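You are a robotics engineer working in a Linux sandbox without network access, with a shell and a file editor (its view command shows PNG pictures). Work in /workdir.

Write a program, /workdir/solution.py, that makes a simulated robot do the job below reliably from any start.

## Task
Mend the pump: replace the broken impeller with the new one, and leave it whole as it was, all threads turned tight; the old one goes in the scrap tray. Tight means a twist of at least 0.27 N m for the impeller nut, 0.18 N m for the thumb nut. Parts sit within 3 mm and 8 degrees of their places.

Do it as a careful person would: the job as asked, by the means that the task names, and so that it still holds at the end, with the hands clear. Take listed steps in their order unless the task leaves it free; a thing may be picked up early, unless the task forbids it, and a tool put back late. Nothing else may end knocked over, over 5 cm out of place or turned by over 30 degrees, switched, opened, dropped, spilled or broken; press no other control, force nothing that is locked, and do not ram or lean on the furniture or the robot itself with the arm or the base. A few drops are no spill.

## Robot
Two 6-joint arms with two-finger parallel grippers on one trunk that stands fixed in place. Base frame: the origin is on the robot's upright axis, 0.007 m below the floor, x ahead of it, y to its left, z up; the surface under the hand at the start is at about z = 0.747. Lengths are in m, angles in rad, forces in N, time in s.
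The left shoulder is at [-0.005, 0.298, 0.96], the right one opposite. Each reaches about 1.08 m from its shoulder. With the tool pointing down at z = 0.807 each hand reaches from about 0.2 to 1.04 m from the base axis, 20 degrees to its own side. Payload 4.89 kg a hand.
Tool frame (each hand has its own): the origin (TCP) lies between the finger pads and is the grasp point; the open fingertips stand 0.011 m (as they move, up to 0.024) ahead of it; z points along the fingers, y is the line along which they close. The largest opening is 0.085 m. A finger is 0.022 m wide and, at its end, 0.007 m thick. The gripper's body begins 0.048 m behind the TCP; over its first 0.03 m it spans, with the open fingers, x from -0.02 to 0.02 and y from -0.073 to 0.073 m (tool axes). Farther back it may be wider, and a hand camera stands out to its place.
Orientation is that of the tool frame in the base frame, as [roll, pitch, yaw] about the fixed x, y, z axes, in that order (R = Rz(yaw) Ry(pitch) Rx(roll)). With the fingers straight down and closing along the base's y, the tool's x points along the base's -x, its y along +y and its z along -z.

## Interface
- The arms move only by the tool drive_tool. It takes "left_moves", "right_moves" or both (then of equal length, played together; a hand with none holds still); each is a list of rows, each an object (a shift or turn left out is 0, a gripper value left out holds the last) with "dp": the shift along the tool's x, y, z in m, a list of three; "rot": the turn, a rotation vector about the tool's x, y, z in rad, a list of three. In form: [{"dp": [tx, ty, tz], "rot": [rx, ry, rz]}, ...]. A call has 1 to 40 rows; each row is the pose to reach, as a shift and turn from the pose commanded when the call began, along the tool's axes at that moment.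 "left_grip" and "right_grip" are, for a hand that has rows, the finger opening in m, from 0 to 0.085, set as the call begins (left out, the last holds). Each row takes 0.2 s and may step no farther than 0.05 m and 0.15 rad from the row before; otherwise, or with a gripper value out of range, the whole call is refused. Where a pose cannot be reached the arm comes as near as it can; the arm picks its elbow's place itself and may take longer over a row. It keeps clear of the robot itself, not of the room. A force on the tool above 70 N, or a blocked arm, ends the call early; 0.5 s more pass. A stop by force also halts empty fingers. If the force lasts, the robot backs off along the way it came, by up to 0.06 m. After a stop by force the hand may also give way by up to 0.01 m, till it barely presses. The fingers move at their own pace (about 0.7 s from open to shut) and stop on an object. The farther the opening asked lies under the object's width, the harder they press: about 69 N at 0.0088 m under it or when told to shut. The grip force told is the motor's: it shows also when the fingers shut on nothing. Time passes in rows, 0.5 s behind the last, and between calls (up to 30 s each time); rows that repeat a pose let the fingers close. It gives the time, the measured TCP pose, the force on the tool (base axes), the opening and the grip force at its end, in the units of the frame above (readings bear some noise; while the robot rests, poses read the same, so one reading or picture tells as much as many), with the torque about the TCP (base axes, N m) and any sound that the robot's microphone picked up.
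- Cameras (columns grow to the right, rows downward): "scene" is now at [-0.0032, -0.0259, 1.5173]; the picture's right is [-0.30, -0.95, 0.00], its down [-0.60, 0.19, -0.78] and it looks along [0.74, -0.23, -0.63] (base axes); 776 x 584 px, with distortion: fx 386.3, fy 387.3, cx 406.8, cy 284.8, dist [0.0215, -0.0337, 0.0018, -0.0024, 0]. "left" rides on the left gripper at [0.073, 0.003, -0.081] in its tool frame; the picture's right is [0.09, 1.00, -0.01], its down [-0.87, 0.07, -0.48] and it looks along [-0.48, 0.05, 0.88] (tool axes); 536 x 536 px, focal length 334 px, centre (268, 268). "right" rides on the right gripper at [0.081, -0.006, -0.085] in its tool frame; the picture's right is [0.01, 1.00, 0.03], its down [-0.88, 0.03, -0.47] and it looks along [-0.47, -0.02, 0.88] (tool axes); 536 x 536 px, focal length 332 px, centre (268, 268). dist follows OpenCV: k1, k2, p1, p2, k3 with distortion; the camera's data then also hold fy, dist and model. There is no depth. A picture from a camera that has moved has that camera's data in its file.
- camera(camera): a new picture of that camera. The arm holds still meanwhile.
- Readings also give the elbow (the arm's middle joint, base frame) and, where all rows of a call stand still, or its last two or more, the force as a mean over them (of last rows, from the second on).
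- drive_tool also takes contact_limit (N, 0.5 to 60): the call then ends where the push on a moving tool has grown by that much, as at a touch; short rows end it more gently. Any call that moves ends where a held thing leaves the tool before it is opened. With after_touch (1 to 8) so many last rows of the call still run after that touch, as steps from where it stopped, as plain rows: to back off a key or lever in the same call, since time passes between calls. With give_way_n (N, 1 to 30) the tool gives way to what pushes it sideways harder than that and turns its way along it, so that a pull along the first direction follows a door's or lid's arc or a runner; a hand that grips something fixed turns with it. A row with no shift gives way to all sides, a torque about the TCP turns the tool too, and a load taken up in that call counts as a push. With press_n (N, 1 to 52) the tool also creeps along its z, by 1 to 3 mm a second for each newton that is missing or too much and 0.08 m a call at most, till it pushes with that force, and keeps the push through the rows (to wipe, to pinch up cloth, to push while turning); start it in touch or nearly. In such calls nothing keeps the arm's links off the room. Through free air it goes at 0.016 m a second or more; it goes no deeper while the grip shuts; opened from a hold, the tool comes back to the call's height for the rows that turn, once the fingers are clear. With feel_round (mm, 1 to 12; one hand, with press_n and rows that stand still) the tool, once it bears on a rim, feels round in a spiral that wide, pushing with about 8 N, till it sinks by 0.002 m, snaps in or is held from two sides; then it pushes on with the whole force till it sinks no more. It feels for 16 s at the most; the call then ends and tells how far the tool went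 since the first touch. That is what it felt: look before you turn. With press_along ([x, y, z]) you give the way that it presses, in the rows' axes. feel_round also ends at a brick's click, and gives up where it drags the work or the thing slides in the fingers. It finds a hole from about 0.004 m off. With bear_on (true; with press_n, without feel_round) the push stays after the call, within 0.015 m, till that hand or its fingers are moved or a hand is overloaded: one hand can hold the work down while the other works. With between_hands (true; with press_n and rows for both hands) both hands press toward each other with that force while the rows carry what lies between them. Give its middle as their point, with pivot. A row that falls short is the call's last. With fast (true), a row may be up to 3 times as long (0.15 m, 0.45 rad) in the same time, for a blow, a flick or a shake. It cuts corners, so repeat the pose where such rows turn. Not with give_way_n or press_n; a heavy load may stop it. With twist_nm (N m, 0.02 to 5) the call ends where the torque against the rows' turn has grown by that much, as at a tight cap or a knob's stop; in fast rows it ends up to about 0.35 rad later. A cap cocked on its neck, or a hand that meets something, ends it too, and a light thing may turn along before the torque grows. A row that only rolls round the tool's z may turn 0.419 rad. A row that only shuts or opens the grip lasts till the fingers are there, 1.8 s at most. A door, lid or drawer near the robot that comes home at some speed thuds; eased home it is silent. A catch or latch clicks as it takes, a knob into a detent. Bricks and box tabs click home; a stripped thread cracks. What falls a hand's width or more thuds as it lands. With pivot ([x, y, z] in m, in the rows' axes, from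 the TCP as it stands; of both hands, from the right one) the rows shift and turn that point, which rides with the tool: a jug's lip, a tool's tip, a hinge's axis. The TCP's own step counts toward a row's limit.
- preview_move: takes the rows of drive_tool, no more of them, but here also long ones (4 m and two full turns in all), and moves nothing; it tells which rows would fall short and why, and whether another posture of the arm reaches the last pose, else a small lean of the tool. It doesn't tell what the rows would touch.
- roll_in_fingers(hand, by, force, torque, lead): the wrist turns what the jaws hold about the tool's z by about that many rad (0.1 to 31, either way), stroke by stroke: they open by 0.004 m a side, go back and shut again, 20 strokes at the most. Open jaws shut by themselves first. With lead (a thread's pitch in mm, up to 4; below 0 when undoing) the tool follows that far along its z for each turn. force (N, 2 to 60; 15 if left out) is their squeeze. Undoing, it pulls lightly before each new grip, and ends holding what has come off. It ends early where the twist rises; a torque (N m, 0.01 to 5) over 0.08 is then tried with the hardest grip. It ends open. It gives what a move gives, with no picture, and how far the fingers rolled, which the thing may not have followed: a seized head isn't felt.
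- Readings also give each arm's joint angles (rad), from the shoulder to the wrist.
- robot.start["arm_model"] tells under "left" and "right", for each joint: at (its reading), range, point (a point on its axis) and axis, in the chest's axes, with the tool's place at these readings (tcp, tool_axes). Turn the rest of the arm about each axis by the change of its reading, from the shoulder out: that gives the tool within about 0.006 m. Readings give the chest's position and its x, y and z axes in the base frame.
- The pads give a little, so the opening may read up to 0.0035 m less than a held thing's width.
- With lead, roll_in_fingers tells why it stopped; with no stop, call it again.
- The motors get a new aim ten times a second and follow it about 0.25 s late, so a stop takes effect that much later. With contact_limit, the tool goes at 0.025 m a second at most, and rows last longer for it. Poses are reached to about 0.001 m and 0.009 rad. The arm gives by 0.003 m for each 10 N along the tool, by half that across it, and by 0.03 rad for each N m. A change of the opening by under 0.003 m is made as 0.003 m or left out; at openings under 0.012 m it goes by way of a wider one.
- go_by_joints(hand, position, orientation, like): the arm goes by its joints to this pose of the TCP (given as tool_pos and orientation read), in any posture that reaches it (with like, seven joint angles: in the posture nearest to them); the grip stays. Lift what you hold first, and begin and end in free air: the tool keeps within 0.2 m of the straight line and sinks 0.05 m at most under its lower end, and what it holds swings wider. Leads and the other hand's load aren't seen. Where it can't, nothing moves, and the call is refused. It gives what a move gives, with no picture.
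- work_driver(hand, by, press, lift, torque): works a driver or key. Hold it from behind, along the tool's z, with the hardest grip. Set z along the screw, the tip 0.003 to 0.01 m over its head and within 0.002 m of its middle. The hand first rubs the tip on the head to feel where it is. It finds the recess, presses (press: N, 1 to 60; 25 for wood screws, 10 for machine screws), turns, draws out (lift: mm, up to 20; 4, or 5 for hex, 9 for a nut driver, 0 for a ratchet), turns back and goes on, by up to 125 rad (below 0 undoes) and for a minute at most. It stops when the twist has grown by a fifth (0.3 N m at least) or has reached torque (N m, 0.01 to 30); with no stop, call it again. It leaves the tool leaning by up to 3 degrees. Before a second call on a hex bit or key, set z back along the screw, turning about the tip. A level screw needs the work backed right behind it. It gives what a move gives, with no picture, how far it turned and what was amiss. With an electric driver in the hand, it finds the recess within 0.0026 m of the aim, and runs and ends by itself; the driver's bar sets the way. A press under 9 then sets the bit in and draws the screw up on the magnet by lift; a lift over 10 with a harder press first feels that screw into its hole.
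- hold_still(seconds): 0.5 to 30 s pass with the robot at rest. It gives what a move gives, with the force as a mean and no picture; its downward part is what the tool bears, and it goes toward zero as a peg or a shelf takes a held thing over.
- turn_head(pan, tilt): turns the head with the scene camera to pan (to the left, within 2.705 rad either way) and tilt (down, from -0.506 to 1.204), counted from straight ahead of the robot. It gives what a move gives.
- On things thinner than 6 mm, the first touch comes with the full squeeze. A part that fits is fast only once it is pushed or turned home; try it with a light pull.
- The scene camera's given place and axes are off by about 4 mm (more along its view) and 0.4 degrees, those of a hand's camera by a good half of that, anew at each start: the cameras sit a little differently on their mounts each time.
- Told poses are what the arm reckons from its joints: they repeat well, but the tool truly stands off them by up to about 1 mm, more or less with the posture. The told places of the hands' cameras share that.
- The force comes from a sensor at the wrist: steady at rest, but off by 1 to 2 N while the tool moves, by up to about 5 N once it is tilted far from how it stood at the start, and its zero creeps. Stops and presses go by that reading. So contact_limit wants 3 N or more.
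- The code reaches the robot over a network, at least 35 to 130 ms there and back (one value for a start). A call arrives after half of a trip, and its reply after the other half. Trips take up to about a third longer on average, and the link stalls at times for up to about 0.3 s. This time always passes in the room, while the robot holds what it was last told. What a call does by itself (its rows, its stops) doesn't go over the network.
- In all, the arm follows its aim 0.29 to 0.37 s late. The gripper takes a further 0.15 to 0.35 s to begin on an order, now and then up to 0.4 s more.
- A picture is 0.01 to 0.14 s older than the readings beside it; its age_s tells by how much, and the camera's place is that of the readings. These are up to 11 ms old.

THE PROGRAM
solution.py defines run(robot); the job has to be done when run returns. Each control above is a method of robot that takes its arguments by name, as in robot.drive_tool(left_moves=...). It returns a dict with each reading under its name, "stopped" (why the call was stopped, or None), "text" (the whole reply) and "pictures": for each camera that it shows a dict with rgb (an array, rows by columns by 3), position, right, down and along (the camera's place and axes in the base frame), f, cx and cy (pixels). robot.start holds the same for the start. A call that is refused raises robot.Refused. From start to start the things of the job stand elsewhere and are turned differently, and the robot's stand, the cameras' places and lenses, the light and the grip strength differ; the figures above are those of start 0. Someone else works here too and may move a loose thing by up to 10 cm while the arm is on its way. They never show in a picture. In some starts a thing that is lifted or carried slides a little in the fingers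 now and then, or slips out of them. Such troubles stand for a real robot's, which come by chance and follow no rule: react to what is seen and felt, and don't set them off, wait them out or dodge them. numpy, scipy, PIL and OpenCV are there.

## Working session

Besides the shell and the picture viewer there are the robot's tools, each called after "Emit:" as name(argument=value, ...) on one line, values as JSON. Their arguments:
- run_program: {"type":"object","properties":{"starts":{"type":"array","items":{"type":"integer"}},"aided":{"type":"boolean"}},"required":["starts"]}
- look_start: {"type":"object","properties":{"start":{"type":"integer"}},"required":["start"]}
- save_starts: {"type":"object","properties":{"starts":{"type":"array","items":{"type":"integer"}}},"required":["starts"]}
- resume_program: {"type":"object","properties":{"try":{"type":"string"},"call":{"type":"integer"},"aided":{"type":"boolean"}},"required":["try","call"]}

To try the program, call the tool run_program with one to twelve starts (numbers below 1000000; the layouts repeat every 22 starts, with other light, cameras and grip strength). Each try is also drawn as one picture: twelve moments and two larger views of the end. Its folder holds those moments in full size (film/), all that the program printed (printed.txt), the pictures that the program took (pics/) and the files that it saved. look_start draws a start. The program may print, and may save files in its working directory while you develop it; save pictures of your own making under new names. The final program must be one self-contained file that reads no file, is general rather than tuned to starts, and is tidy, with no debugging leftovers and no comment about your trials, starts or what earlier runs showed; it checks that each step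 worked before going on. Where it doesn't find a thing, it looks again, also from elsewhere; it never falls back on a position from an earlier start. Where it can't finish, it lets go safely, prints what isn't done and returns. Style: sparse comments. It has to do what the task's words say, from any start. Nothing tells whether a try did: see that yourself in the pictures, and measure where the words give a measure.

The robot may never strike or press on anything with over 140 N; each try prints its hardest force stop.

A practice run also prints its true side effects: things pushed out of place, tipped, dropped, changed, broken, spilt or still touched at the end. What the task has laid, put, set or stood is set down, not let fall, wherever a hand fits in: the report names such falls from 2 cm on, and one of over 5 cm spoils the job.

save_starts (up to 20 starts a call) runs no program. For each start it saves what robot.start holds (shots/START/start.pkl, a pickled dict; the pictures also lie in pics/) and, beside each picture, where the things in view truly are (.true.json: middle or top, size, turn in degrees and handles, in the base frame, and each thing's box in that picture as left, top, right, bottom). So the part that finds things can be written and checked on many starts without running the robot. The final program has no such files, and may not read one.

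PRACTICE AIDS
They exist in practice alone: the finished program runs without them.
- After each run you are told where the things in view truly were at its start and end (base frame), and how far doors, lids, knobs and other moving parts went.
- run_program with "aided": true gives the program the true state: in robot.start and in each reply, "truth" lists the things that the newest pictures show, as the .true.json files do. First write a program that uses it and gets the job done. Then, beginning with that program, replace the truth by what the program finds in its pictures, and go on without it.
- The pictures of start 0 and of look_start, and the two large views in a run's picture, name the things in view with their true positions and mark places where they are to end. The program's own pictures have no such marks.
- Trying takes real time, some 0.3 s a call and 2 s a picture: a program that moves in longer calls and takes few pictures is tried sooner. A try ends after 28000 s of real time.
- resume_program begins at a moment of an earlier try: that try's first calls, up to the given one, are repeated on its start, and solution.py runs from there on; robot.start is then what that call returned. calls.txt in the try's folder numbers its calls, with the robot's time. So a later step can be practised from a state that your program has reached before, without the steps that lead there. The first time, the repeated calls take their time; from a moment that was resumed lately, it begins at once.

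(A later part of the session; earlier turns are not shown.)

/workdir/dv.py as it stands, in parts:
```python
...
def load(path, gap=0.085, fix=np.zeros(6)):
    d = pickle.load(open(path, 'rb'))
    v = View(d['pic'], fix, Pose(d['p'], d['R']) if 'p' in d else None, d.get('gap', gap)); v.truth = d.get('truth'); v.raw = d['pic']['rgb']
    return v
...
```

```bash
cd /workdir && awk '/^# sunk/{c++} 1' runs/022_start37/log.txt | sed -n '/=== DONE 9/,/=== DONE 10/p' | sed -n '/# left/,$p' | tail -62 | sed -E 's/ [0-9]+s t=[0-9.]+//; s/p=\[[0-9.-]+,[0-9.-]+,/z=[/' | cut -c1-190
```

```text
351 run_down.stroke.work l z=[0.9029] e=[-3,1,3] z=[2,2] roll=2.90 F=[-0.5,-0.1,0.5] Tz=0.02 g=0.0216 gf=18.1
352 release.grip.work l z=[0.9029] e=[-3,1,3] z=[2,2] roll=2.90 F=[-0.3,0.1,0.3] Tz=0.0 g=0.0308 gf=0.1
353 regrip.roll_to.work l z=[0.9036] e=[-1,1,7] z=[-1,-3] roll=-2.90 F=[-0.2,0.0,0.5] Tz=0.0 g=0.0308 gf=0.0
354 regrip.grip.work l z=[0.9036] e=[-1,-1,3] z=[-1,-3] roll=-2.90 F=[-0.2,0.1,0.2] Tz=0.01 g=0.0231 gf=24.0
# left 5.32
355 run_down.stroke.work l z=[0.9026] e=[0,-1,2] z=[0,-4] roll=2.90 F=[-0.8,0.5,0.6] Tz=0.01 g=0.0231 gf=24.4
356 release.grip.work l z=[0.9026] e=[0,-1,2] z=[0,-4] roll=2.90 F=[-0.6,0.2,0.7] Tz=-0.01 g=0.0312 gf=0.1
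357 regrip.roll_to.work l z=[0.9025] e=[0,1,-1] z=[-3,-2] roll=-2.90 F=[-0.7,0.4,0.5] Tz=-0.01 g=0.0312 gf=0.0
358 regrip.grip.work l z=[0.9026] e=[0,0,0] z=[-3,-2] roll=-2.90 F=[-0.8,0.3,0.6] Tz=-0.01 g=0.0224 gf=21.2
# left 4.32
359 run_down.stroke.work l z=[0.9014] e=[-2,-1,0] z=[-2,-2] roll=2.90 F=[-0.8,0.8,0.6] Tz=0.02 g=0.0224 gf=21.6
360 release.grip.work l z=[0.9014] e=[-2,-1,0] z=[-2,-2] roll=2.90 F=[-0.7,0.5,0.7] Tz=0.0 g=0.0316 gf=0.1
361 regrip.roll_to.work l z=[0.9013] e=[-1,1,-1] z=[-3,-2] roll=-2.90 F=[-0.4,0.3,0.5] Tz=0.0 g=0.0316 gf=0.0
362 regrip.grip.work l z=[0.9014] e=[0,-1,0] z=[-3,-2] roll=-2.90 F=[-0.5,0.1,0.6] Tz=0.01 g=0.0224 gf=18.6
# left 3.12
363 run_down.stroke.work l z=[0.9007] e=[0,2,5] z=[2,0] roll=2.90 F=[-0.9,0.4,0.5] Tz=0.02 g=0.0224 gf=18.5
364 release.grip.work l z=[0.9007] e=[0,2,5] z=[2,0] roll=2.90 F=[-0.7,0.1,0.4] Tz=-0.01 g=0.0316 gf=0.0
365 regrip.roll_to.work l z=[0.9009] e=[0,2,2] z=[-1,2] roll=-2.90 F=[-0.5,-0.1,0.5] Tz=-0.01 g=0.0316 gf=0.0
366 regrip.grip.work l z=[0.901] e=[0,0,2] z=[-2,0] roll=-2.90 F=[-0.4,-0.2,0.4] Tz=-0.01 g=0.0231 gf=24.5
# left 2.72
367 run_down.stroke.work l z=[0.8997] e=[0,-1,0] z=[-3,0] roll=2.44 F=[0.3,0.5,0.4] Tz=-0.16 g=0.0231 gf=24.1
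      > stopped in row 15 (left hand): the torque grew by the amount asked; the commanded pose is now the measured one
368 release.grip.work l z=[0.8997] e=[1,-1,0] z=[-3,0] roll=2.43 F=[-0.3,0.2,0.3] Tz=-0.01 g=0.0312 gf=0.0
369 regrip.roll_to.work l z=[0.8998] e=[2,0,1] z=[0,3] roll=-1.10 F=[-0.7,0.1,0.5] Tz=-0.01 g=0.0312 gf=0.0
370 regrip.grip.work l z=[0.8998] e=[0,1,0] z=[1,4] roll=-1.10 F=[-0.9,0.5,1.0] Tz=0.07 g=0.0216 gf=18.4
371 release.grip.work l z=[0.8998] e=[0,1,0] z=[1,4] roll=-1.10 F=[-0.6,0.2,0.6] Tz=-0.01 g=0.0312 gf=0.0
372 regrip.roll_to.work l z=[0.8998] e=[1,0,0] z=[2,4] roll=-0.83 F=[-0.8,0.1,0.7] Tz=0.0 g=0.0312 gf=0.1
373 regrip.grip.work l z=[0.8998] e=[0,0,0] z=[1,2] roll=-0.83 F=[-0.6,0.0,0.7] Tz=0.0 g=0.0231 gf=24.2
374 release.grip.work l z=[0.8998] e=[0,0,0] z=[2,4] roll=-0.83 F=[-0.5,-0.1,0.5] Tz=0.0 g=0.0312 gf=0.0
375 regrip.roll_to.work l z=[0.8998] e=[0,0,0] z=[1,2] roll=-0.58 F=[-0.5,0.6,0.4] Tz=0.01 g=0.0312 gf=0.1
376 regrip.grip.work l z=[0.8999] e=[0,0,1] z=[1,2] roll=-0.57 F=[-0.3,0.3,0.4] Tz=0.0 g=0.0227 gf=23.4
377 release.grip.work l z=[0.8998] e=[0,0,0] z=[1,2] roll=-0.57 F=[-0.5,0.4,0.4] Tz=0.0 g=0.032 gf=0.2
378 regrip.roll_to.work l z=[0.8999] e=[1,0,0] z=[0,3] roll=-1.13 F=[-0.6,0.4,0.6] Tz=-0.01 g=0.032 gf=0.0
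379 regrip.grip.work l z=[0.8999] e=[0,1,0] z=[0,3] roll=-1.13 F=[-0.6,0.4,0.5] Tz=0.0 g=0.0216 gf=18.0
# flats [21.6,23.1,22.7] 21.6
380 tighten.nip_up.work l z=[0.9] e=[-1,2,1] z=[-2,4] roll=-1.98 F=[-0.7,-0.1,0.8] Tz=-0.02 g=0.0216 gf=17.9
381 bearing_down.grip.work l z=[0.9] e=[-1,2,1] z=[-2,4] roll=-1.98 F=[-0.6,-0.1,0.7] Tz=-0.01 g=0.0216 gf=30.4
382 __enter__.bearing_down.shift l z=[0.8999] e=[9,-4,168] z=[6,3] roll=-1.98 F=[-5.8,2.8,33.7] Tz=0.02 g=0.0216 gf=30.0
# bear [-5.24,2.48,33.2,0.109,0.191,0.023]
383 bearing_down.twist.work l z=[0.8998] e=[17,-7,167] z=[11,0] roll=-1.98 F=[-1.2,0.5,33.5] Tz=0.02 g=0.0216 gf=29.9
# bear [-0.639,0.184,33.0,0.069,0.091,0.023]
384 nip_up.twist.work l z=[0.8988] e=[21,-9,157] z=[13,-4] roll=-0.78 F=[0.0,-0.3,31.0] Tz=0.45 g=0.0216 gf=30.7
385 nip_up.twist.work l z=[0.8984] e=[23,-9,153] z=[9,-1] roll=-0.71 F=[-1.1,0.0,30.4] Tz=0.41 g=0.022 gf=31.0
386 nip_up.twist.work l z=[0.8975] e=[22,-11,144] z=[11,2] roll=-0.64 F=[0.0,0.5,28.0] Tz=0.39 g=0.0224 gf=30.8
387 nip_up.twist.work l z=[0.897] e=[22,-10,139] z=[7,-4] roll=-0.56 F=[0.2,0.2,27.5] Tz=0.32 g=0.0227 gf=30.6
388 nip_up.twist.work l z=[0.896] e=[19,-8,129] z=[12,0] roll=-0.50 F=[0.4,0.1,25.6] Tz=0.31 g=0.0227 gf=30.6
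389 nip_up.twist.work l z=[0.8954] e=[17,-10,123] z=[13,-4] roll=-0.42 F=[0.6,0.4,24.1] Tz=0.21 g=0.0231 gf=31.3
390 nip_up.twist.work l z=[0.8951] e=[15,-11,120] z=[13,-4] roll=-0.35 F=[1.3,-0.1,23.0] Tz=0.09 g=0.0231 gf=31.1
391 nip_up.twist.work l z=[0.895] e=[12,-10,119] z=[9,-3] roll=-0.28 F=[-1.8,-0.1,23.6] Tz=0.1 g=0.0231 gf=31.0
392 nip_up.twist.work l z=[0.895] e=[14,-9,119] z=[10,-1] roll=-0.21 F=[1.3,0.3,23.6] Tz=0.11 g=0.0231 gf=30.3
393 nip_up.twist.work l z=[0.895] e=[11,-9,119] z=[11,-2] roll=-0.14 F=[-1.4,-0.4,24.0] Tz=0.1 g=0.0231 gf=30.8
# twists [0.000,0.453,0.413,0.393,0.323,0.313,0.213,0.093,0.103,0.113,0.103] -0.003 [-0.839,-0.716,23.5,0.069,0.111,0.103]
394 __exit__.bearing_down.shift l z=[0.895] e=[0,0,0] z=[8,-4] roll=-0.14 F=[3.1,0.4,0.3] Tz=0.05 g=0.0231 gf=30.6
395 release.grip.work l z=[0.8947] e=[-10,-3,-3] z=[-2,4] roll=-0.14 F=[-0.4,0.1,0.9] Tz=-0.01 g=0.0348 gf=0.1
396 mount.withdraw.go l z=[0.9246] e=[-6,1,-4] z=[-2,4] roll=-0.14 F=[-0.5,0.4,0.0] Tz=-0.03 g=0.0348 gf=0.0
397 inspect_pump.travel.go l z=[0.9385] e=[-2,3,-1] z=[0,-5] roll=-0.23 F=[-0.4,0.4,0.2] Tz=-0.01 g=0.0449 gf=0.1
# view 398 left
399 inspect_pump.roll_to.work l z=[0.9387] e=[7,-6,2] z=[-3,-7] roll=2.90 F=[-0.3,0.3,0.3] Tz=-0.01 g=0.0449 gf=0.0
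# view 400 left
# pump [733.0,159.5,735.4] 8.87 moved [-0.235,0.086,0.000] q 0.843 [[0.106,0.042],[-0.275,-0.088]]
# seat impeller nut rise -0.500 q 0.861 col 1.000
# === DONE 10 fit the impeller nut call 400 930s
```

```bash
cd /workdir && cat > lc.sh <<'E'
#!/bin/bash
# lc.sh run from to : compact log lines of calls from..to
awk -v a=$2 -v b=$3 '/^[0-9]+ /{c=$1} /^# view/{c=$3} c>=a && c<=b' runs/$1/log.txt | sed -E 's/ [0-9]+s t=[0-9.]+//; s/p=\[0\./p=[./; s/,0\./,./g; s/-0\./-./g' | cut -c1-${4:-175}
E
chmod +x lc.sh; ./lc.sh 022_start36 390 450 | grep -v 'release\|roll_to'
```

```text
391 regrip.grip.work r p=[.6941,-.061,.9105] e=[2,-1,2] z=[0,1] roll=-2.90 F=[-.3,-1.4,.4] Tz=0.0 g=0.0241 gf=25.9
# left 4.70
392 run_down.stroke.work r p=[.6939,-.0608,.9094] e=[0,1,1] z=[1,-1] roll=2.90 F=[0.5,-1.1,.9] Tz=0.01 g=0.0241 gf=26.5
395 regrip.grip.work r p=[.6941,-.061,.9098] e=[3,-3,1] z=[0,2] roll=-2.90 F=[2.2,-1.0,.8] Tz=-.04 g=0.0229 gf=19.8
# left 4.00
396 run_down.stroke.work r p=[.6939,-.0608,.9086] e=[1,-1,0] z=[-1,4] roll=2.81 F=[0.8,-.1,1.6] Tz=-.2 g=0.0223 gf=19.1
      > stopped in row 15 (right hand): the torque grew by the amount asked; the commanded pose is now the measured one
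399 regrip.grip.work r p=[.6939,-.0607,.9088] e=[0,1,1] z=[1,2] roll=-.47 F=[-.1,-.9,1.2] Tz=-.02 g=0.0235 gf=20.5
402 regrip.grip.work r p=[.694,-.0608,.909] e=[0,-1,1] z=[1,1] roll=-.21 F=[0.0,-1.0,1.6] Tz=-.02 g=0.0232 gf=20.4
405 regrip.grip.work r p=[.6941,-.0609,.9091] e=[1,-1,1] z=[2,0] roll=0.05 F=[1.1,-1.3,.5] Tz=-.01 g=0.0244 gf=26.1
408 regrip.grip.work r p=[.6942,-.0605,.9096] e=[0,3,2] z=[1,0] roll=-.32 F=[0.5,-1.0,1.0] Tz=0.02 g=0.0223 gf=20.1
# flats [23.5,23.2,24.4] 22.3
409 tighten.nip_up.work r p=[.6937,-.0603,.9098] e=[-5,5,5] z=[0,3] roll=-1.17 F=[-.1,2.1,.8] Tz=-.03 g=0.0223 gf=20.2
410 bearing_down.grip.work r p=[.6937,-.0603,.9098] e=[-5,5,5] z=[0,3] roll=-1.17 F=[0.5,2.1,1.1] Tz=0.02 g=0.0223 gf=33.3
411 __enter__.bearing_down.shift r p=[.6932,-.0605,.907] e=[2,9,145] z=[9,6] roll=-1.17 F=[-1.2,.1,28.4] Tz=-.01 g=0.0223 gf=33.9
# bear [-1.73,1.21,27.5,-.084,.079,-.009]
412 bearing_down.twist.work r p=[.6932,-.0605,.9068] e=[5,7,143] z=[9,6] roll=-1.17 F=[-1.9,.0,28.6] Tz=-.02 g=0.0223 gf=32.9
# bear [-2.43,1.11,27.7,-.084,.049,-.019]
413 nip_up.twist.work r p=[.6939,-.061,.9041] e=[16,0,116] z=[7,7] roll=0.04 F=[3.0,-1.5,22.1] Tz=0.4 g=0.0235 gf=33.6
414 nip_up.twist.work r p=[.694,-.061,.9031] e=[13,1,106] z=[12,2] roll=0.11 F=[2.4,-1.1,20.9] Tz=0.31 g=0.0235 gf=33.2
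415 nip_up.twist.work r p=[.6938,-.0611,.9024] e=[8,0,99] z=[11,3] roll=0.18 F=[-.7,-2.8,20.6] Tz=0.09 g=0.0241 gf=33.4
416 nip_up.twist.work r p=[.6938,-.0612,.9022] e=[10,2,97] z=[9,7] roll=0.25 F=[-.4,.2,20.4] Tz=0.1 g=0.0241 gf=33.9
417 nip_up.twist.work r p=[.6939,-.0612,.9022] e=[12,0,97] z=[10,5] roll=0.33 F=[-.5,-2.2,20.1] Tz=0.09 g=0.0241 gf=33.0
418 nip_up.twist.work r p=[.6938,-.0612,.9021] e=[13,2,96] z=[11,8] roll=0.39 F=[2.3,.8,19.9] Tz=0.09 g=0.0241 gf=33.8
419 nip_up.twist.work r p=[.6938,-.0613,.9021] e=[10,-3,96] z=[12,9] roll=0.46 F=[-.2,-2.0,20.8] Tz=0.12 g=0.0241 gf=33.7
420 nip_up.twist.work r p=[.6938,-.0613,.9021] e=[11,-1,96] z=[11,7] roll=0.53 F=[-.7,-2.4,21.1] Tz=0.15 g=0.0241 gf=34.2
421 nip_up.twist.work r p=[.6938,-.0614,.902] e=[13,0,95] z=[12,10] roll=0.60 F=[2.2,.2,20.4] Tz=0.13 g=0.0241 gf=33.8
422 nip_up.twist.work r p=[.6938,-.0613,.902] e=[10,-1,95] z=[9,6] roll=0.67 F=[-.6,-2.3,20.4] Tz=0.14 g=0.0241 gf=33.2
# twists [0.000,.401,.311,.091,.101,.091,.091,.121,.151,.131,.141] -.001 [-1.13,-1.19,19.5,-.124,-.001,.141]
423 __exit__.bearing_down.shift r p=[.6938,-.0614,.902] e=[0,-1,0] z=[6,7] roll=0.68 F=[3.9,-.3,1.3] Tz=0.06 g=0.0241 gf=33.9
424 bearing_down.grip.work r p=[.6938,-.0614,.902] e=[0,-1,0] z=[6,9] roll=0.68 F=[3.8,-.1,1.0] Tz=0.04 g=0.0241 gf=33.4
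425 __enter__.bearing_down.shift r p=[.6939,-.0615,.9019] e=[13,5,167] z=[12,12] roll=0.68 F=[-.2,-.4,33.8] Tz=0.06 g=0.0241 gf=33.6
# bear [-.733,.710,32.9,-.064,.029,.061]
426 bearing_down.twist.work r p=[.6939,-.0615,.9019] e=[14,3,167] z=[14,12] roll=0.68 F=[-.2,-.6,33.6] Tz=0.05 g=0.0241 gf=33.9
# bear [-.733,.510,32.7,-.034,.029,.051]
427 ease_off.twist.work r p=[.6952,-.059,.9021] e=[28,28,169] z=[11,21] roll=-.54 F=[5.7,5.6,33.3] Tz=-.12 g=0.0223 gf=32.6
428 __exit__.bearing_down.shift r p=[.6953,-.0589,.9021] e=[1,1,0] z=[5,15] roll=-.54 F=[0.9,1.9,1.1] Tz=-.01 g=0.0223 gf=31.9
431 regrip.grip.work r p=[.6952,-.06,.9056] e=[0,-8,0] z=[-4,-1] roll=-2.90 F=[0.4,-4.4,1.1] Tz=0.02 g=0.0223 gf=19.7
# left -.196
432 bearing_down.grip.work r p=[.6952,-.06,.9056] e=[0,-8,0] z=[-4,-1] roll=-2.90 F=[0.3,-4.2,1.1] Tz=0.01 g=0.0223 gf=33.2
433 __enter__.bearing_down.shift r p=[.6952,-.06,.9056] e=[6,-5,76] z=[-2,-1] roll=-2.90 F=[0.9,-4.8,14.5] Tz=0.02 g=0.0223 gf=33.1
# bear [0.444,-3.75,13.6,-.141,.171,.025]
434 bearing_down.twist.work r p=[.6952,-.06,.9056] e=[5,2,76] z=[0,-1] roll=-2.90 F=[0.6,-2.3,16.2] Tz=0.02 g=0.0223 gf=33.1
# bear [0.144,-1.25,15.3,-.181,.161,.025]
435 tighten.run_down.work r p=[.6953,-.0603,.9057] e=[6,-1,0] z=[1,-2] roll=-2.79 F=[-.4,-1.1,2.1] Tz=-.13 g=0.0223 gf=32.9
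      > stopped in row 3 (right hand): the torque grew by the amount asked; the commanded pose is now the measured one
436 __exit__.bearing_down.shift r p=[.6953,-.0603,.9057] e=[0,0,0] z=[2,1] roll=-2.80 F=[-2.4,-1.5,1.0] Tz=-.05 g=0.0223 gf=33.6
439 regrip.grip.work r p=[.6954,-.0593,.9062] e=[-4,11,4] z=[-3,2] roll=-.47 F=[-2.8,.6,3.4] Tz=-.01 g=0.0223 gf=19.3
442 regrip.grip.work r p=[.6962,-.0598,.9064] e=[3,2,1] z=[-4,2] roll=-.22 F=[0.3,-.8,1.0] Tz=0.01 g=0.0241 gf=26.6
445 regrip.grip.work r p=[.6966,-.0603,.9062] e=[5,-4,0] z=[3,-1] roll=0.05 F=[0.6,-1.2,1.1] Tz=-.01 g=0.0241 gf=26.6
448 regrip.grip.work r p=[.6958,-.0593,.9064] e=[-7,9,2] z=[-1,-2] roll=-.47 F=[-2.2,1.4,1.4] Tz=-.04 g=0.0223 gf=19.6
# flats [22.3,24.1,24.1] 22.3
449 tighten.nip_up.work r p=[.6944,-.0593,.9068] e=[-21,9,6] z=[-1,-2] roll=-1.32 F=[-4.0,1.0,1.5] Tz=-.05 g=0.0223 gf=19.6
450 bearing_down.grip.work r p=[.6948,-.0594,.9068] e=[-17,8,6] z=[-4,0] roll=-1.32 F=[-5.4,.7,3.9] Tz=-.02 g=0.0223 gf=33.2
```

```bash
cd /workdir && ./lc.sh 022_start36 450 466 | grep -v 'release\|roll_to'; echo; ./lc.sh 022_start34 448 484 | grep -v 'release\|roll_to'
```

```text
450 bearing_down.grip.work r p=[.6948,-.0594,.9068] e=[-17,8,6] z=[-4,0] roll=-1.32 F=[-5.4,.7,3.9] Tz=-.02 g=0.0223 gf=33.2
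451 __enter__.bearing_down.shift r p=[.6948,-.0594,.9036] e=[-5,14,142] z=[4,0] roll=-1.32 F=[-5.4,-1.6,28.8] Tz=-.04 g=0.0223 gf=33.5
# bear [-5.66,-.612,27.9,.001,.210,-.029]
452 bearing_down.twist.work r p=[.6948,-.0594,.9036] e=[4,15,142] z=[4,0] roll=-1.32 F=[-5.4,-1.5,28.7] Tz=-.04 g=0.0223 gf=33.2
# bear [-5.66,-.512,27.8,-.009,.220,-.029]
453 nip_up.twist.work r p=[.6971,-.0611,.9028] e=[37,-1,134] z=[17,4] roll=-.12 F=[5.8,-.8,25.6] Tz=0.1 g=0.0229 gf=33.1
454 nip_up.twist.work r p=[.6972,-.0613,.9027] e=[29,-3,133] z=[16,5] roll=-.04 F=[3.8,-3.4,26.6] Tz=0.07 g=0.0229 gf=33.5
455 nip_up.twist.work r p=[.6973,-.0614,.9026] e=[24,0,132] z=[16,3] roll=0.03 F=[3.7,-2.9,25.6] Tz=0.1 g=0.0229 gf=32.7
456 nip_up.twist.work r p=[.6974,-.0616,.9025] e=[19,1,131] z=[12,2] roll=0.10 F=[0.8,-3.2,26.0] Tz=0.09 g=0.0229 gf=32.7
457 nip_up.twist.work r p=[.6974,-.0619,.9022] e=[18,2,128] z=[12,3] roll=0.17 F=[0.3,-2.9,25.9] Tz=0.08 g=0.0229 gf=32.3
458 nip_up.twist.work r p=[.6974,-.0621,.9022] e=[18,3,128] z=[12,3] roll=0.24 F=[0.8,-2.8,26.4] Tz=0.16 g=0.0229 gf=32.7
459 nip_up.twist.work r p=[.6974,-.0623,.9022] e=[17,4,128] z=[14,2] roll=0.30 F=[1.2,-.3,25.3] Tz=0.14 g=0.0229 gf=33.0
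460 nip_up.twist.work r p=[.6974,-.0624,.9022] e=[16,2,128] z=[14,1] roll=0.38 F=[0.5,-2.8,26.2] Tz=0.15 g=0.0229 gf=32.8
461 nip_up.twist.work r p=[.6974,-.0627,.9022] e=[15,2,128] z=[14,-1] roll=0.45 F=[0.8,-2.9,25.8] Tz=0.16 g=0.0229 gf=32.4
462 nip_up.twist.work r p=[.6974,-.0628,.9022] e=[14,4,128] z=[14,-2] roll=0.52 F=[-2.6,-1.0,25.9] Tz=0.18 g=0.0229 gf=32.9
# twists [0.000,.111,.081,.111,.101,.091,.171,.151,.161,.171,.191] -.011 [-2.86,-.012,25.0,-.059,.050,.191]
463 __exit__.bearing_down.shift r p=[.6975,-.0628,.9022] e=[1,0,0] z=[11,-2] roll=0.52 F=[-.1,-1.4,.8] Tz=0.06 g=0.0229 gf=32.7
464 bearing_down.grip.work r p=[.6975,-.0629,.9022] e=[1,-1,0] z=[7,-1] roll=0.52 F=[0.3,-1.3,.5] Tz=0.02 g=0.0229 gf=32.6
465 __enter__.bearing_down.shift r p=[.6975,-.0629,.9022] e=[13,6,168] z=[7,-1] roll=0.52 F=[-2.8,-1.4,33.7] Tz=0.02 g=0.0229 gf=32.3
# bear [-3.06,-.412,32.8,-.089,.330,.031]
466 bearing_down.twist.work r p=[.6975,-.0629,.9022] e=[18,6,168] z=[8,-1] roll=0.52 F=[-.2,-.9,33.2] Tz=0.04 g=0.0229 gf=32.9
# bear [-.464,.088,32.3,-.079,.250,.051]

450 regrip.grip.work l p=[.711,.0244,.9084] e=[0,1,0] z=[-4,-2] roll=-2.90 F=[-.2,-.3,-.1] Tz=-.02 g=0.0245 gf=44.3
# left 0.003
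451 bearing_down.grip.work l p=[.711,.0244,.9084] e=[0,1,0] z=[-4,-2] roll=-2.90 F=[-.2,-.4,-.3] Tz=-.02 g=0.0245 gf=44.0
452 __enter__.bearing_down.shift l p=[.7112,.0241,.907] e=[8,-6,62] z=[3,-5] roll=-2.90 F=[1.7,-1.8,10.8] Tz=-.04 g=0.0229 gf=43.8
# bear [1.69,-1.42,11.1,.016,.035,-.018]
453 bearing_down.twist.work l p=[.7112,.0241,.907] e=[5,-3,62] z=[3,-5] roll=-2.90 F=[-1.8,.8,11.1] Tz=-.03 g=0.0229 gf=48.6
# bear [-1.81,1.18,11.4,-.044,.065,-.008]
454 tighten.run_down.work l p=[.7108,.0241,.9063] e=[1,-3,0] z=[2,-4] roll=-.19 F=[0.2,.1,.5] Tz=-.14 g=0.0229 gf=48.4
      > stopped in row 21 (left hand): the torque grew by the amount asked; the commanded pose is now the measured one
455 __exit__.bearing_down.shift l p=[.7108,.0241,.9063] e=[0,0,0] z=[3,-4] roll=-.20 F=[0.7,.1,-.1] Tz=-.05 g=0.0229 gf=48.4
458 regrip.grip.work l p=[.7109,.024,.9084] e=[1,-1,1] z=[5,-1] roll=-1.11 F=[0.0,.1,-.2] Tz=-.07 g=0.0236 gf=38.9
461 regrip.grip.work l p=[.7109,.024,.9085] e=[0,0,1] z=[5,-1] roll=-.86 F=[0.0,-.4,.1] Tz=0.02 g=0.0239 gf=38.9
464 regrip.grip.work l p=[.7109,.0241,.9086] e=[0,0,1] z=[4,-5] roll=-.59 F=[-.5,-.4,-.2] Tz=-.03 g=0.0248 gf=49.6
467 regrip.grip.work l p=[.7109,.0241,.9086] e=[0,0,0] z=[4,-2] roll=-1.02 F=[-.5,-.1,.4] Tz=-.03 g=0.0232 gf=30.0
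# flats [23.6,23.9,24.8] 23.2
468 tighten.nip_up.work l p=[.7109,.0241,.9088] e=[0,0,2] z=[5,-4] roll=-1.86 F=[-.1,-.2,-.3] Tz=-.05 g=0.0232 gf=29.8
469 bearing_down.grip.work l p=[.7109,.0241,.9088] e=[0,0,2] z=[5,-4] roll=-1.87 F=[-.2,-.5,-.1] Tz=-.03 g=0.0232 gf=49.6
470 __enter__.bearing_down.shift l p=[.7107,.024,.9053] e=[10,-8,135] z=[12,-6] roll=-1.86 F=[-2.3,.9,25.0] Tz=-.02 g=0.0229 gf=48.9
# bear [-2.05,1.23,25.1,.034,.209,.005]
471 bearing_down.twist.work l p=[.7107,.024,.9053] e=[13,-10,135] z=[12,-8] roll=-1.86 F=[-2.2,.0,25.1] Tz=-.04 g=0.0229 gf=48.7
# bear [-1.95,.331,25.2,.024,.199,-.015]
472 nip_up.twist.work l p=[.7105,.0241,.9049] e=[14,-9,131] z=[12,-8] roll=-.66 F=[-3.1,.4,23.6] Tz=0.13 g=0.0229 gf=48.6
473 nip_up.twist.work l p=[.7105,.0242,.9048] e=[19,-10,130] z=[11,-6] roll=-.58 F=[0.4,.1,23.7] Tz=0.1 g=0.0229 gf=48.7
474 nip_up.twist.work l p=[.7105,.0242,.9048] e=[18,-10,130] z=[11,-5] roll=-.52 F=[0.6,-.3,23.5] Tz=0.12 g=0.0229 gf=49.0
475 nip_up.twist.work l p=[.7104,.0242,.9048] e=[15,-10,130] z=[12,-5] roll=-.45 F=[0.7,.0,23.8] Tz=0.12 g=0.0229 gf=48.1
476 nip_up.twist.work l p=[.7104,.0242,.9048] e=[14,-11,130] z=[12,-7] roll=-.38 F=[-1.9,-.5,24.2] Tz=0.11 g=0.0229 gf=47.9
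477 nip_up.twist.work l p=[.7104,.0242,.9048] e=[17,-11,130] z=[14,-4] roll=-.30 F=[0.5,-.5,24.2] Tz=0.14 g=0.0229 gf=48.0
478 nip_up.twist.work l p=[.7104,.0242,.9048] e=[15,-10,130] z=[15,-8] roll=-.24 F=[1.3,-.8,23.8] Tz=0.14 g=0.0229 gf=48.0
479 nip_up.twist.work l p=[.7104,.0243,.9048] e=[13,-9,130] z=[15,-7] roll=-.17 F=[-1.9,.2,23.9] Tz=0.13 g=0.0229 gf=47.8
480 nip_up.twist.work l p=[.7104,.0243,.9048] e=[16,-10,130] z=[15,-6] roll=-.10 F=[1.1,-.4,23.4] Tz=0.15 g=0.0229 gf=48.1
481 nip_up.twist.work l p=[.7104,.0243,.9048] e=[13,-9,130] z=[15,-5] roll=-.03 F=[-2.2,.3,23.8] Tz=0.14 g=0.0229 gf=47.9
# twists [0.000,.155,.125,.145,.145,.135,.165,.165,.155,.175,.165] -.025 [-1.95,.631,23.9,-.136,.079,.165]
482 __exit__.bearing_down.shift l p=[.7106,.0242,.9048] e=[2,-1,0] z=[9,-3] roll=-.02 F=[-.5,-.3,.3] Tz=0.14 g=0.0229 gf=48.6
483 bearing_down.grip.work l p=[.7106,.0242,.9049] e=[2,-1,1] z=[9,-3] roll=-.02 F=[0.0,-.1,-.2] Tz=0.05 g=0.0229 gf=48.1
484 __enter__.bearing_down.shift l p=[.7105,.0243,.9048] e=[13,-7,168] z=[13,-6] roll=-.02 F=[-2.8,.3,31.8] Tz=0.04 g=0.0229 gf=48.2
# bear [-2.55,.631,31.9,.144,.199,.065]
```

```bash
cd /workdir && ls runs/022_start34/film | head -20; grep -h 'carry_pump' runs/022_start3[25]/log.txt | cut -c1-170 | sed -n '4,9p'; python3 -c "
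import pickle
S=pickle.load(open('shots/1/start.pkl','rb'))
import numpy as np
for s in ('left','right'):
    m=S['arm_model'][s]
    for k in m: print(s,k,np.round(m[k],3).tolist())
"
```

```text
00_0s.png
01_31s.png
02_104s.png
03_163s.png
04_254s.png
05_434s.png
06_520s.png
07_684s.png
08_846s.png
09_1043s.png
10_1421s.png
11_1558s.png
24 46s t=40.4 carry_pump.grip.work l p=[0.8312,0.0051,0.915] e=[-1,8,-1] z=[101,0] roll=-0.35 F=[-1.2,3.0,0.8] Tz=0.0 g=0.0416 gf=64.3
25 51s t=42.0 draw_pump_near.carry_pump.work l p=[0.8314,0.0053,0.9155] e=[1,10,-56] z=[96,-6] roll=-0.35 F=[-0.4,3.3,-9.0] Tz=0.03 g=0.0416 gf=64.1
26 54s t=43.1 draw_pump_near.carry_pump.work l p=[0.8314,0.0053,0.9155] e=[1,10,-76] z=[94,-6] roll=-0.35 F=[0.2,2.7,-13.0] Tz=0.04 g=0.0416 gf=64.0
27 58s t=44.3 draw_pump_near.carry_pump.work l p=[0.8314,0.0053,0.9155] e=[1,10,-96] z=[92,-5] roll=-0.35 F=[0.9,2.5,-16.3] Tz=0.05 g=0.0416 gf=64.0
28 62s t=45.5 draw_pump_near.carry_pump.work l p=[0.8314,0.0051,0.9156] e=[1,8,-115] z=[91,-3] roll=-0.35 F=[1.8,1.8,-19.1] Tz=0.07 g=0.0416 gf=63.7
29 65s t=46.6 draw_pump_near.carry_pump.work l p=[0.8312,0.005,0.9156] e=[-1,7,-135] z=[89,-1] roll=-0.35 F=[2.6,1.4,-22.7] Tz=0.06 g=0.0416 gf=63.7
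left at [0.158, 0.182, 0.0, 1.593, 1.776, 1.57, 0.157]
left range [[-2.967, 2.967], [-1.658, 1.955], [0.0, 0.0], [0.035, 2.862], [-1.152, 4.765], [-2.967, 2.967], [-3.054, 3.054]]
left point [[0.06, 0.42, 0.0], [0.038, 0.284, 0.0], [0.038, 0.284, 0.0], [0.135, 0.401, 0.418], [0.514, 0.341, 0.338], [0.494, 0.215, 0.338], [0.593, 0.2, 0.238]]
left axis [[0.0, 0.0, -1.0], [0.157, 0.988, 0.0], [0.0, 0.0, 0.0], [0.157, 0.988, 0.0], [-0.157, -0.988, 0.0], [0.988, -0.157, 0.0], [-0.0, 0.001, 1.0]]Traceback (most recent call last):
  File "<string>", line 7, in <module>
    for k in m: print(s,k,np.round(m[k],3).tolist())
                          ~~~~~~~~^^^^^^^^
    return _wrapfunc(a, 'round', decimals=decimals, out=out)
    return _wrapit(obj, method, *args, **kwds)
    result = getattr(arr, method)(*args, **kwds)
numpy._core._exceptions._UFuncOutputCastingError: Cannot cast ufunc 'multiply' output from dtype('float64') to dtype('bool') with casting rule 'same_kind'
```

View /workdir/runs/022_start34/film.png

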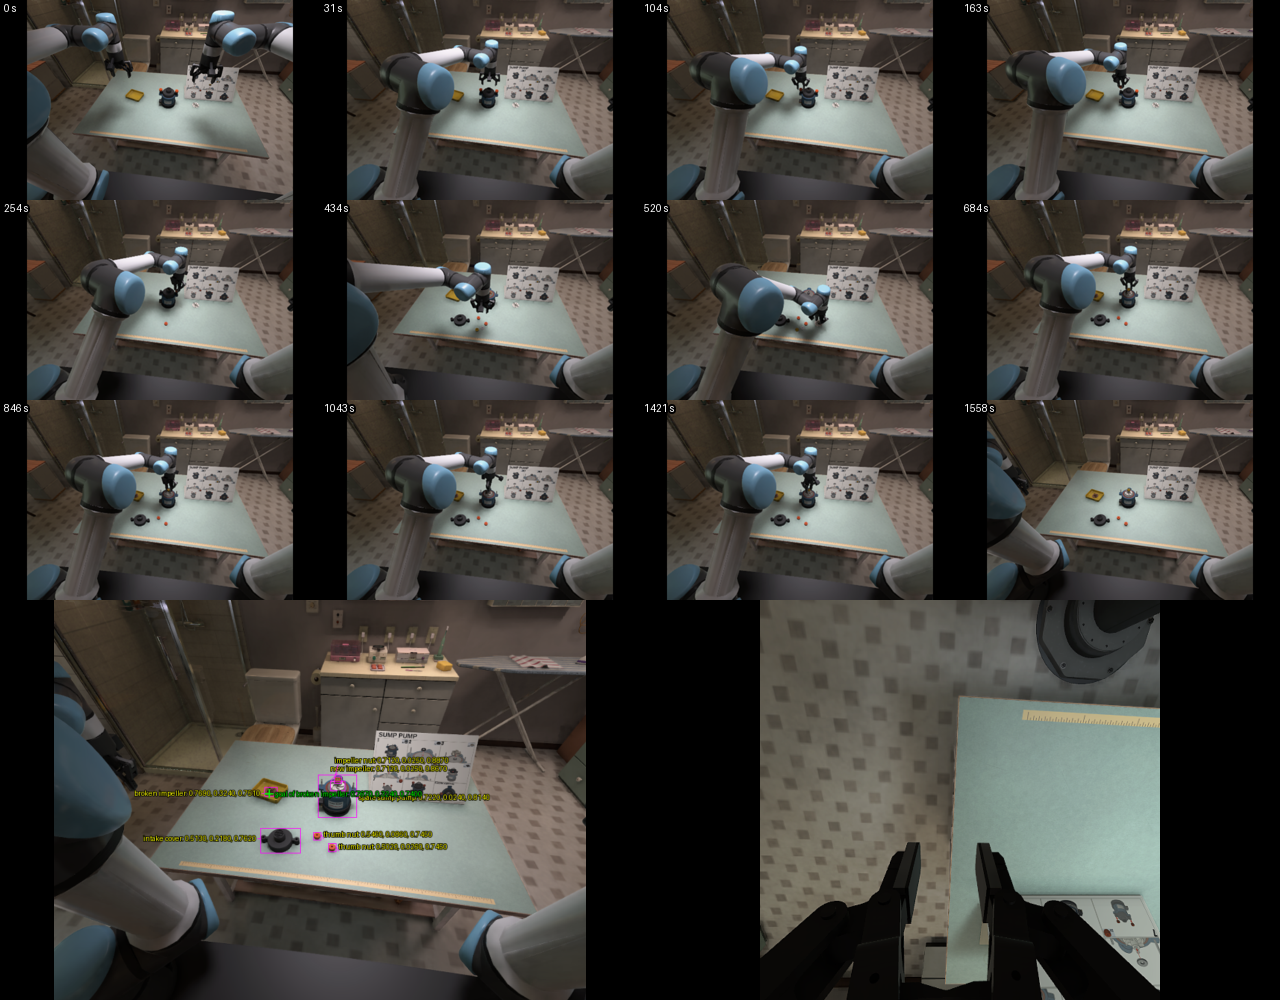

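```bash
cd /workdir && (./lc.sh 022_start27 324 344 130; echo; ./lc.sh 022_start31 348 367 130) | sed -E 's/ e=\[[^]]*\] z=\[[^]]*\]//; s/ Tz=[-.0-9]+//' | grep -v '# view'
```

```text
324 release.grip.work r p=[.6104,.0381,.766] roll=1.29 F=[-.5,-.7,3.1] g=0.0327 gf=0.1
325 fetch.pick.go r p=[.6103,.0379,.7688] roll=1.29 F=[-.3,-.7,.1] g=0.0327 gf=0.1
326 pick.roll_to.work r p=[.6102,.0379,.7689] roll=-.28 F=[-.2,-.7,.4] g=0.0327 gf=0.0
327 pick.clasp.go r p=[.6104,.0382,.7753] roll=-.28 F=[-.5,-.9,.4] g=0.0327 gf=0.0
328 clasp.lower.go r p=[.6101,.0382,.7655] roll=-.28 F=[-.2,-.8,1.0] g=0.0327 gf=0.1
      > stopped in row 11 (right hand): the force on the tool changed by as much as was asked; the commanded pose now lies on the 
329 clasp.grip.work r p=[.6102,.0385,.7662] roll=-.28 F=[-.1,-.3,3.2] g=0.0243 gf=56.9
330 fetch.pick.go r p=[.6105,.0385,.7854] roll=-.28 F=[-.1,-.4,.2] g=0.0243 gf=56.5
# held washer [0.160,-.000,24.1] seen [5.19,.327,-.015] 0.000 q 0.926
332 inspect_pump.travel.go r p=[.6105,.0387,.9367] roll=-.28 F=[-.2,-.7,-.2] g=0.0168 gf=0.1
      > heard: thud
      > stopped in row 4 (right hand): the held thing left the tool; the commanded pose is now the measured one
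# HITCH the washer slipped out of the fingers
334 let_go.withdraw.go r p=[.6104,.0387,.9669] roll=-.28 F=[-.2,-.9,.3] g=0.0168 gf=0.1
335 inspect_pump.travel.go r p=[.7699,-.0193,.9484] roll=-.47 F=[-.7,-.9,-.1] g=0.0456 gf=0.0
336 inspect_pump.roll_to.work r p=[.7703,-.0192,.9483] roll=-2.14 F=[-.6,-.6,.4] g=0.0456 gf=0.0
338 inspect_pump.roll_to.work r p=[.7703,-.0191,.9485] roll=1.00 F=[-.3,-.4,.1] g=0.0456 gf=0.1
# pump [770.1,-19.4,742.1] 1.90 moved [-.221,-.131,.000] q 0.798 [[-.371,-.075],[0.260,.038]]
# seat washer rise -1.50 q 0.514 col 1.000
340 inspect_pump.travel.go r p=[.7703,-.0195,.9486] roll=-.50 F=[0.0,-.8,.2] g=0.0456 gf=0.0
341 inspect_pump.roll_to.work r p=[.7702,-.0194,.9488] roll=-2.14 F=[-.3,-.7,.3] g=0.0456 gf=0.0
343 inspect_pump.roll_to.work r p=[.7701,-.0194,.9485] roll=1.00 F=[0.1,-.8,.1] g=0.0456 gf=0.1
# pump [770.1,-19.5,742.1] 2.11 moved [-.006,-.026,.000] q 0.745 [[-.322,-.047],[0.238,.037]]
# seat washer rise -1.50 q 0.477 col 1.000
# === DONE 9 fit the washer call 344 838s

348 pick.roll_to.work r p=[.4489,-.1382,.7609] roll=-.44 F=[-.5,.3,.0] g=0.0328 gf=0.1
349 pick.clasp.go r p=[.4488,-.1395,.7658] roll=-.44 F=[-.1,-.2,.0] g=0.0328 gf=0.1
350 clasp.settle.go r p=[.4498,-.1385,.7658] roll=-.44 F=[-.1,-.3,.2] g=0.0328 gf=0.0
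351 clasp.settle.go r p=[.449,-.1384,.7669] roll=-.45 F=[-.2,-.7,.0] g=0.0328 gf=0.0
352 clasp.lower.go r p=[.4489,-.1381,.757] roll=-.45 F=[0.1,-.3,.9] g=0.0328 gf=0.1
      > stopped in row 11 (right hand): the force on the tool changed by as much as was asked; the commanded pose now lies on the 
353 clasp.grip.work r p=[.4493,-.1383,.7579] roll=-.45 F=[-.7,-.2,3.8] g=0.024 gf=43.5
354 fetch.pick.go r p=[.4496,-.1384,.7702] roll=-.45 F=[0.4,-.2,.1] g=0.0168 gf=0.1
      > stopped in row 3 (right hand): the held thing left the tool; the commanded pose is now the measured one
# HITCH the washer slipped out of the fingers
356 let_go.withdraw.go r p=[.4499,-.1383,.8005] roll=-.45 F=[0.1,-.5,.3] g=0.0168 gf=0.0
357 inspect_pump.travel.go r p=[.4493,-.1386,.927] roll=-.45 F=[0.2,-.2,.1] g=0.0168 gf=0.0
358 inspect_pump.travel.go r p=[.7639,-.1198,.9387] roll=-.39 F=[-.2,-.6,.3] g=0.0455 gf=0.0
359 inspect_pump.roll_to.work r p=[.7641,-.1197,.9388] roll=-2.15 F=[0.3,-.3,.1] g=0.0455 gf=0.1
361 inspect_pump.roll_to.work r p=[.7641,-.1197,.9387] roll=1.01 F=[0.0,.0,.3] g=0.0455 gf=0.0
# pump [763.5,-119.7,733.4] -6.72 moved [-.004,-.026,.000] q 0.794 [[-.177,.253],[0.116,-.263]]
# seat washer rise -1.50 q 0.454 col 1.000
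363 inspect_pump.travel.go r p=[.7631,-.1192,.9391] roll=-.50 F=[0.1,-.2,.6] g=0.0455 gf=0.2
364 inspect_pump.roll_to.work r p=[.7638,-.12,.9395] roll=-2.15 F=[0.2,-.4,.4] g=0.0455 gf=0.0
366 inspect_pump.roll_to.work r p=[.7637,-.1197,.9396] roll=1.01 F=[0.4,-.3,.4] g=0.0455 gf=0.0
# pump [763.3,-120.0,733.4] -6.67 moved [-.152,-.228,.000] q 0.733 [[-.159,.342],[0.146,-.389]]
# seat washer rise -1.50 q 0.434 col 1.000
# === DONE 9 fit the washer call 367 860s
```

```bash
cd /workdir && for r in 26 27 28 29 30 31 32 33 34 35 36 37; do echo "== $r"; grep '^# \(held\|HITCH the [a-z ]*slip\|HITCH the [a-z ]*slid\)' runs/022_start$r/log.txt | awk '/HITCH/{printf "<%s> ", ($0 ~ /slipped/) ? "OUT" : "SLID"; next} {match($0,/seen \[[^]]*\]/); s=substr($0,RSTART+6,RLENGTH-7); split(s,a,","); printf "%s(%.1f,%.1f;%.2f) ", substr($3,1,3), a[1],a[2],$NF}'; echo; done; grep -h '^# seat washer' runs/022*/log.txt runs/020*/log.txt | awk '{printf "%s/%s ", $5,$7}'
```

```text
== 26
thu(0.3,0.3;0.96) thu(0.5,-0.0;0.88) cov(-0.2,0.3;0.72) imp(1.5,-0.3;0.78) was(-0.2,0.2;0.96) bro(-0.5,-0.3;0.82) bro(-0.9,-0.1;0.83) new(-0.6,-0.1;0.75) new(-0.7,0.6;0.82) was(0.1,-0.2;0.93) was(0.6,-0.2;0.91) was(1.1,0.1;0.86) imp(-0.4,0.1;0.78) imp(-0.6,0.2;0.77) cov(-0.2,0.3;0.74) cov(-0.2,0.1;0.71) thu(-0.9,0.3;0.96) thu(-0.5,-0.1;0.97) thu(-0.3,0.1;0.95) thu(-0.3,-0.4;0.97) 
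== 27
thu(0.6,-0.0;0.99) thu(-2.3,0.6;0.80) cov(0.2,0.4;0.71) imp(0.1,0.1;0.84) was(-0.3,0.3;0.90) bro(-0.1,0.2;0.73) bro(-0.1,-0.6;0.76) new(0.0,0.1;0.78) new(0.2,0.6;0.78) was(5.2,0.3;0.93) <OUT> imp(-0.1,0.6;0.76) imp(-0.6,0.4;0.80) cov(0.1,0.6;0.68) cov(-0.2,0.0;0.69) thu(0.5,0.4;0.94) thu(-0.0,0.1;0.98) thu(-0.2,0.3;0.97) thu(-0.1,-0.3;0.99) 
== 28
thu(1.5,0.3;0.97) thu(-0.5,0.5;0.97) cov(0.7,0.7;0.56) imp(3.2,0.2;0.77) was(2.7,0.1;0.92) bro(1.3,0.2;0.66) bro(-0.5,-0.1;0.57) new(2.0,0.4;0.62) new(1.5,0.3;0.70) was(-2.4,-0.2;0.89) was(-2.7,0.6;0.93) <SLID> was(2.6,0.8;0.92) <OUT> 
== 29
thu(0.2,0.1;1.00) thu(0.9,0.1;0.95) cov(-0.3,0.2;0.73) imp(-0.6,-0.1;0.80) was(0.2,0.5;0.93) bro(0.0,0.1;0.78) bro(-0.1,1.9;0.68) new(0.3,-0.3;0.80) new(-0.2,0.3;0.80) was(-0.1,0.4;0.97) was(0.6,-0.1;0.91) was(0.3,0.3;0.93) imp(0.2,-0.1;0.80) <OUT> imp(0.6,0.3;0.59) imp(2.9,0.5;0.58) imp(2.8,0.5;0.54) <SLID> imp(1.9,-0.1;0.59) imp(2.2,-0.3;0.61) <SLID> imp(2.6,-0.2;0.56) <OUT> imp(2.4,-0.4;0.54) imp(2.7,-0.3;0.69) <SLID> 
== 30
thu(-0.2,-0.0;0.98) thu(0.8,-0.3;0.95) cov(-0.3,-0.3;0.71) imp(-1.2,-0.3;0.82) was(0.1,-0.1;0.91) bro(0.0,-0.2;0.77) bro(-0.0,-1.7;0.84) new(0.5,0.1;0.76) new(-0.0,-0.2;0.80) was(0.3,-0.4;0.87) was(-0.3,-0.1;0.96) imp(-0.1,-0.3;0.71) imp(0.1,-0.4;0.80) cov(0.3,-0.1;0.65) cov(0.0,0.1;0.59) thu(0.6,-0.0;0.90) thu(0.8,-0.2;0.97) thu(0.0,-0.4;0.97) thu(0.4,-0.4;0.94) 
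== 31
thu(-0.2,-0.2;0.98) thu(-0.2,0.2;0.96) cov(-0.4,-0.3;0.70) imp(-0.2,0.1;0.81) was(-0.1,-0.0;0.91) bro(-0.3,-0.4;0.83) bro(-0.2,1.2;0.84) new(-0.2,0.0;0.85) new(0.3,-0.3;0.84) <OUT> imp(-0.6,-0.3;0.77) imp(-0.2,-0.6;0.64) cov(0.1,-0.3;0.69) cov(0.1,0.4;0.71) thu(-0.4,-0.4;0.89) thu(-0.0,-0.2;0.99) thu(-0.4,-0.2;0.94) thu(0.1,-0.1;0.99) 
== 32
thu(1.3,0.6;0.92) thu(0.5,0.1;0.95) cov(0.0,0.0;0.64) imp(1.7,0.1;0.79) was(0.2,-0.2;0.74) bro(0.1,0.5;0.70) new(-0.4,-0.2;0.51) new(0.6,0.0;0.84) new(0.6,0.3;0.75) was(0.1,0.1;0.86) was(0.2,0.3;0.80) imp(-0.3,0.3;0.74) imp(-0.2,0.6;0.73) cov(0.3,0.2;0.69) cov(-0.1,-0.2;0.63) thu(0.4,-0.0;0.96) thu(-0.1,-0.2;1.00) thu(0.1,0.4;0.83) thu(-0.1,-0.3;0.91) 
== 33
thu(1.2,-0.1;0.98) thu(0.0,-0.2;0.95) cov(-0.1,-0.3;0.73) imp(-1.0,-0.2;0.84) was(-0.0,0.2;0.95) bro(-0.4,0.2;0.86) new(0.2,-0.1;0.80) new(-2.1,-0.1;0.72) was(-0.7,-0.1;0.90) was(-0.3,-0.0;0.91) imp(0.2,0.1;0.77) imp(0.3,-0.0;0.83) cov(-0.1,-0.0;0.73) cov(0.2,0.1;0.74) thu(-0.4,0.3;0.84) thu(0.1,0.2;0.91) thu(0.3,0.1;0.97) thu(0.1,-0.5;0.98) 
== 34
<OUT> thu(-1.8,0.2;0.89) thu(-0.4,0.2;0.91) cov(0.2,0.3;0.71) imp(-0.7,-0.1;0.86) <OUT> was(-0.1,-0.3;0.96) <OUT> bro(-0.3,0.2;0.81) new(-0.1,2.1;0.57) new(-0.7,-0.1;0.91) new(-0.6,0.2;0.87) was(-0.4,-0.1;0.87) was(-1.2,0.0;0.86) was(-0.5,0.4;0.89) imp(-0.6,-0.1;0.77) imp(-0.4,-0.1;0.85) 
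== 35
thu(0.1,0.3;0.89) thu(-0.7,-0.2;0.85) cov(-0.5,0.1;0.65) imp(-1.0,0.1;0.75) was(-0.5,0.1;0.90) bro(-0.4,0.2;0.72) bro(-0.1,-0.0;0.56) new(-0.5,-0.6;0.72) new(0.0,0.5;0.72) was(-0.6,0.1;0.85) was(-0.0,0.6;0.80) <OUT> imp(-0.3,-0.1;0.73) imp(0.1,0.2;0.62) 
== 36
thu(-0.2,0.2;0.92) thu(0.4,0.2;0.93) cov(0.1,0.3;0.74) imp(0.1,0.3;0.79) was(-0.5,0.2;0.94) bro(-0.8,-0.1;0.73) bro(0.1,-0.8;0.44) new(0.4,0.5;0.80) new(-0.0,0.2;0.82) was(0.3,0.3;0.95) was(0.6,0.4;0.85) imp(0.3,0.6;0.81) imp(-0.7,0.3;0.80) 
== 37
thu(-0.4,-0.3;0.89) thu(-0.0,-0.2;0.97) cov(0.3,-0.2;0.66) imp(-0.1,0.0;0.82) was(0.4,-0.4;0.88) bro(0.3,0.3;0.80) new(-0.0,0.1;0.77) new(-0.4,0.3;0.82) was(0.4,-0.3;0.90) was(-0.1,-0.2;0.76) imp(-0.3,-0.4;0.71) imp(0.2,0.2;0.84) cov(-0.1,-0.0;0.68) cov(-0.2,0.2;0.66) thu(-0.1,-0.1;0.94) thu(0.0,0.1;0.95) thu(-0.4,-0.0;0.89) thu(-0.1,-0.1;0.83) 
-0.500/0.918 0.000/0.797 0.500/0.844 -1.50/0.514 -1.50/0.477 -1.50/0.894 3.00/0.554 3.50/0.563 3.50/0.489 3.00/0.492 2.00/0.476 2.00/0.536 0.000/0.900 -0.500/0.898 -0.500/0.882 0.000/0.762 0.500/0.824 -1.50/0.454 -1.50/0.434 -0.500/0.835 -0.500/0.715 -0.500/0.889 -0.500/0.815 -0.500/0.844 3.00/0.576 0.000/0.889 0.000/0.765 -1.50/0.640 0.500/0.870 -1.000/0.813 -1.000/0.744 -1.000/0.785 0.500/0.878 -1.000/0.778 0.000/0.894 -0.500/0.846 0.500/0.794 0.000/0.804 -1.50/0.849 -0.500/0.848 
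```

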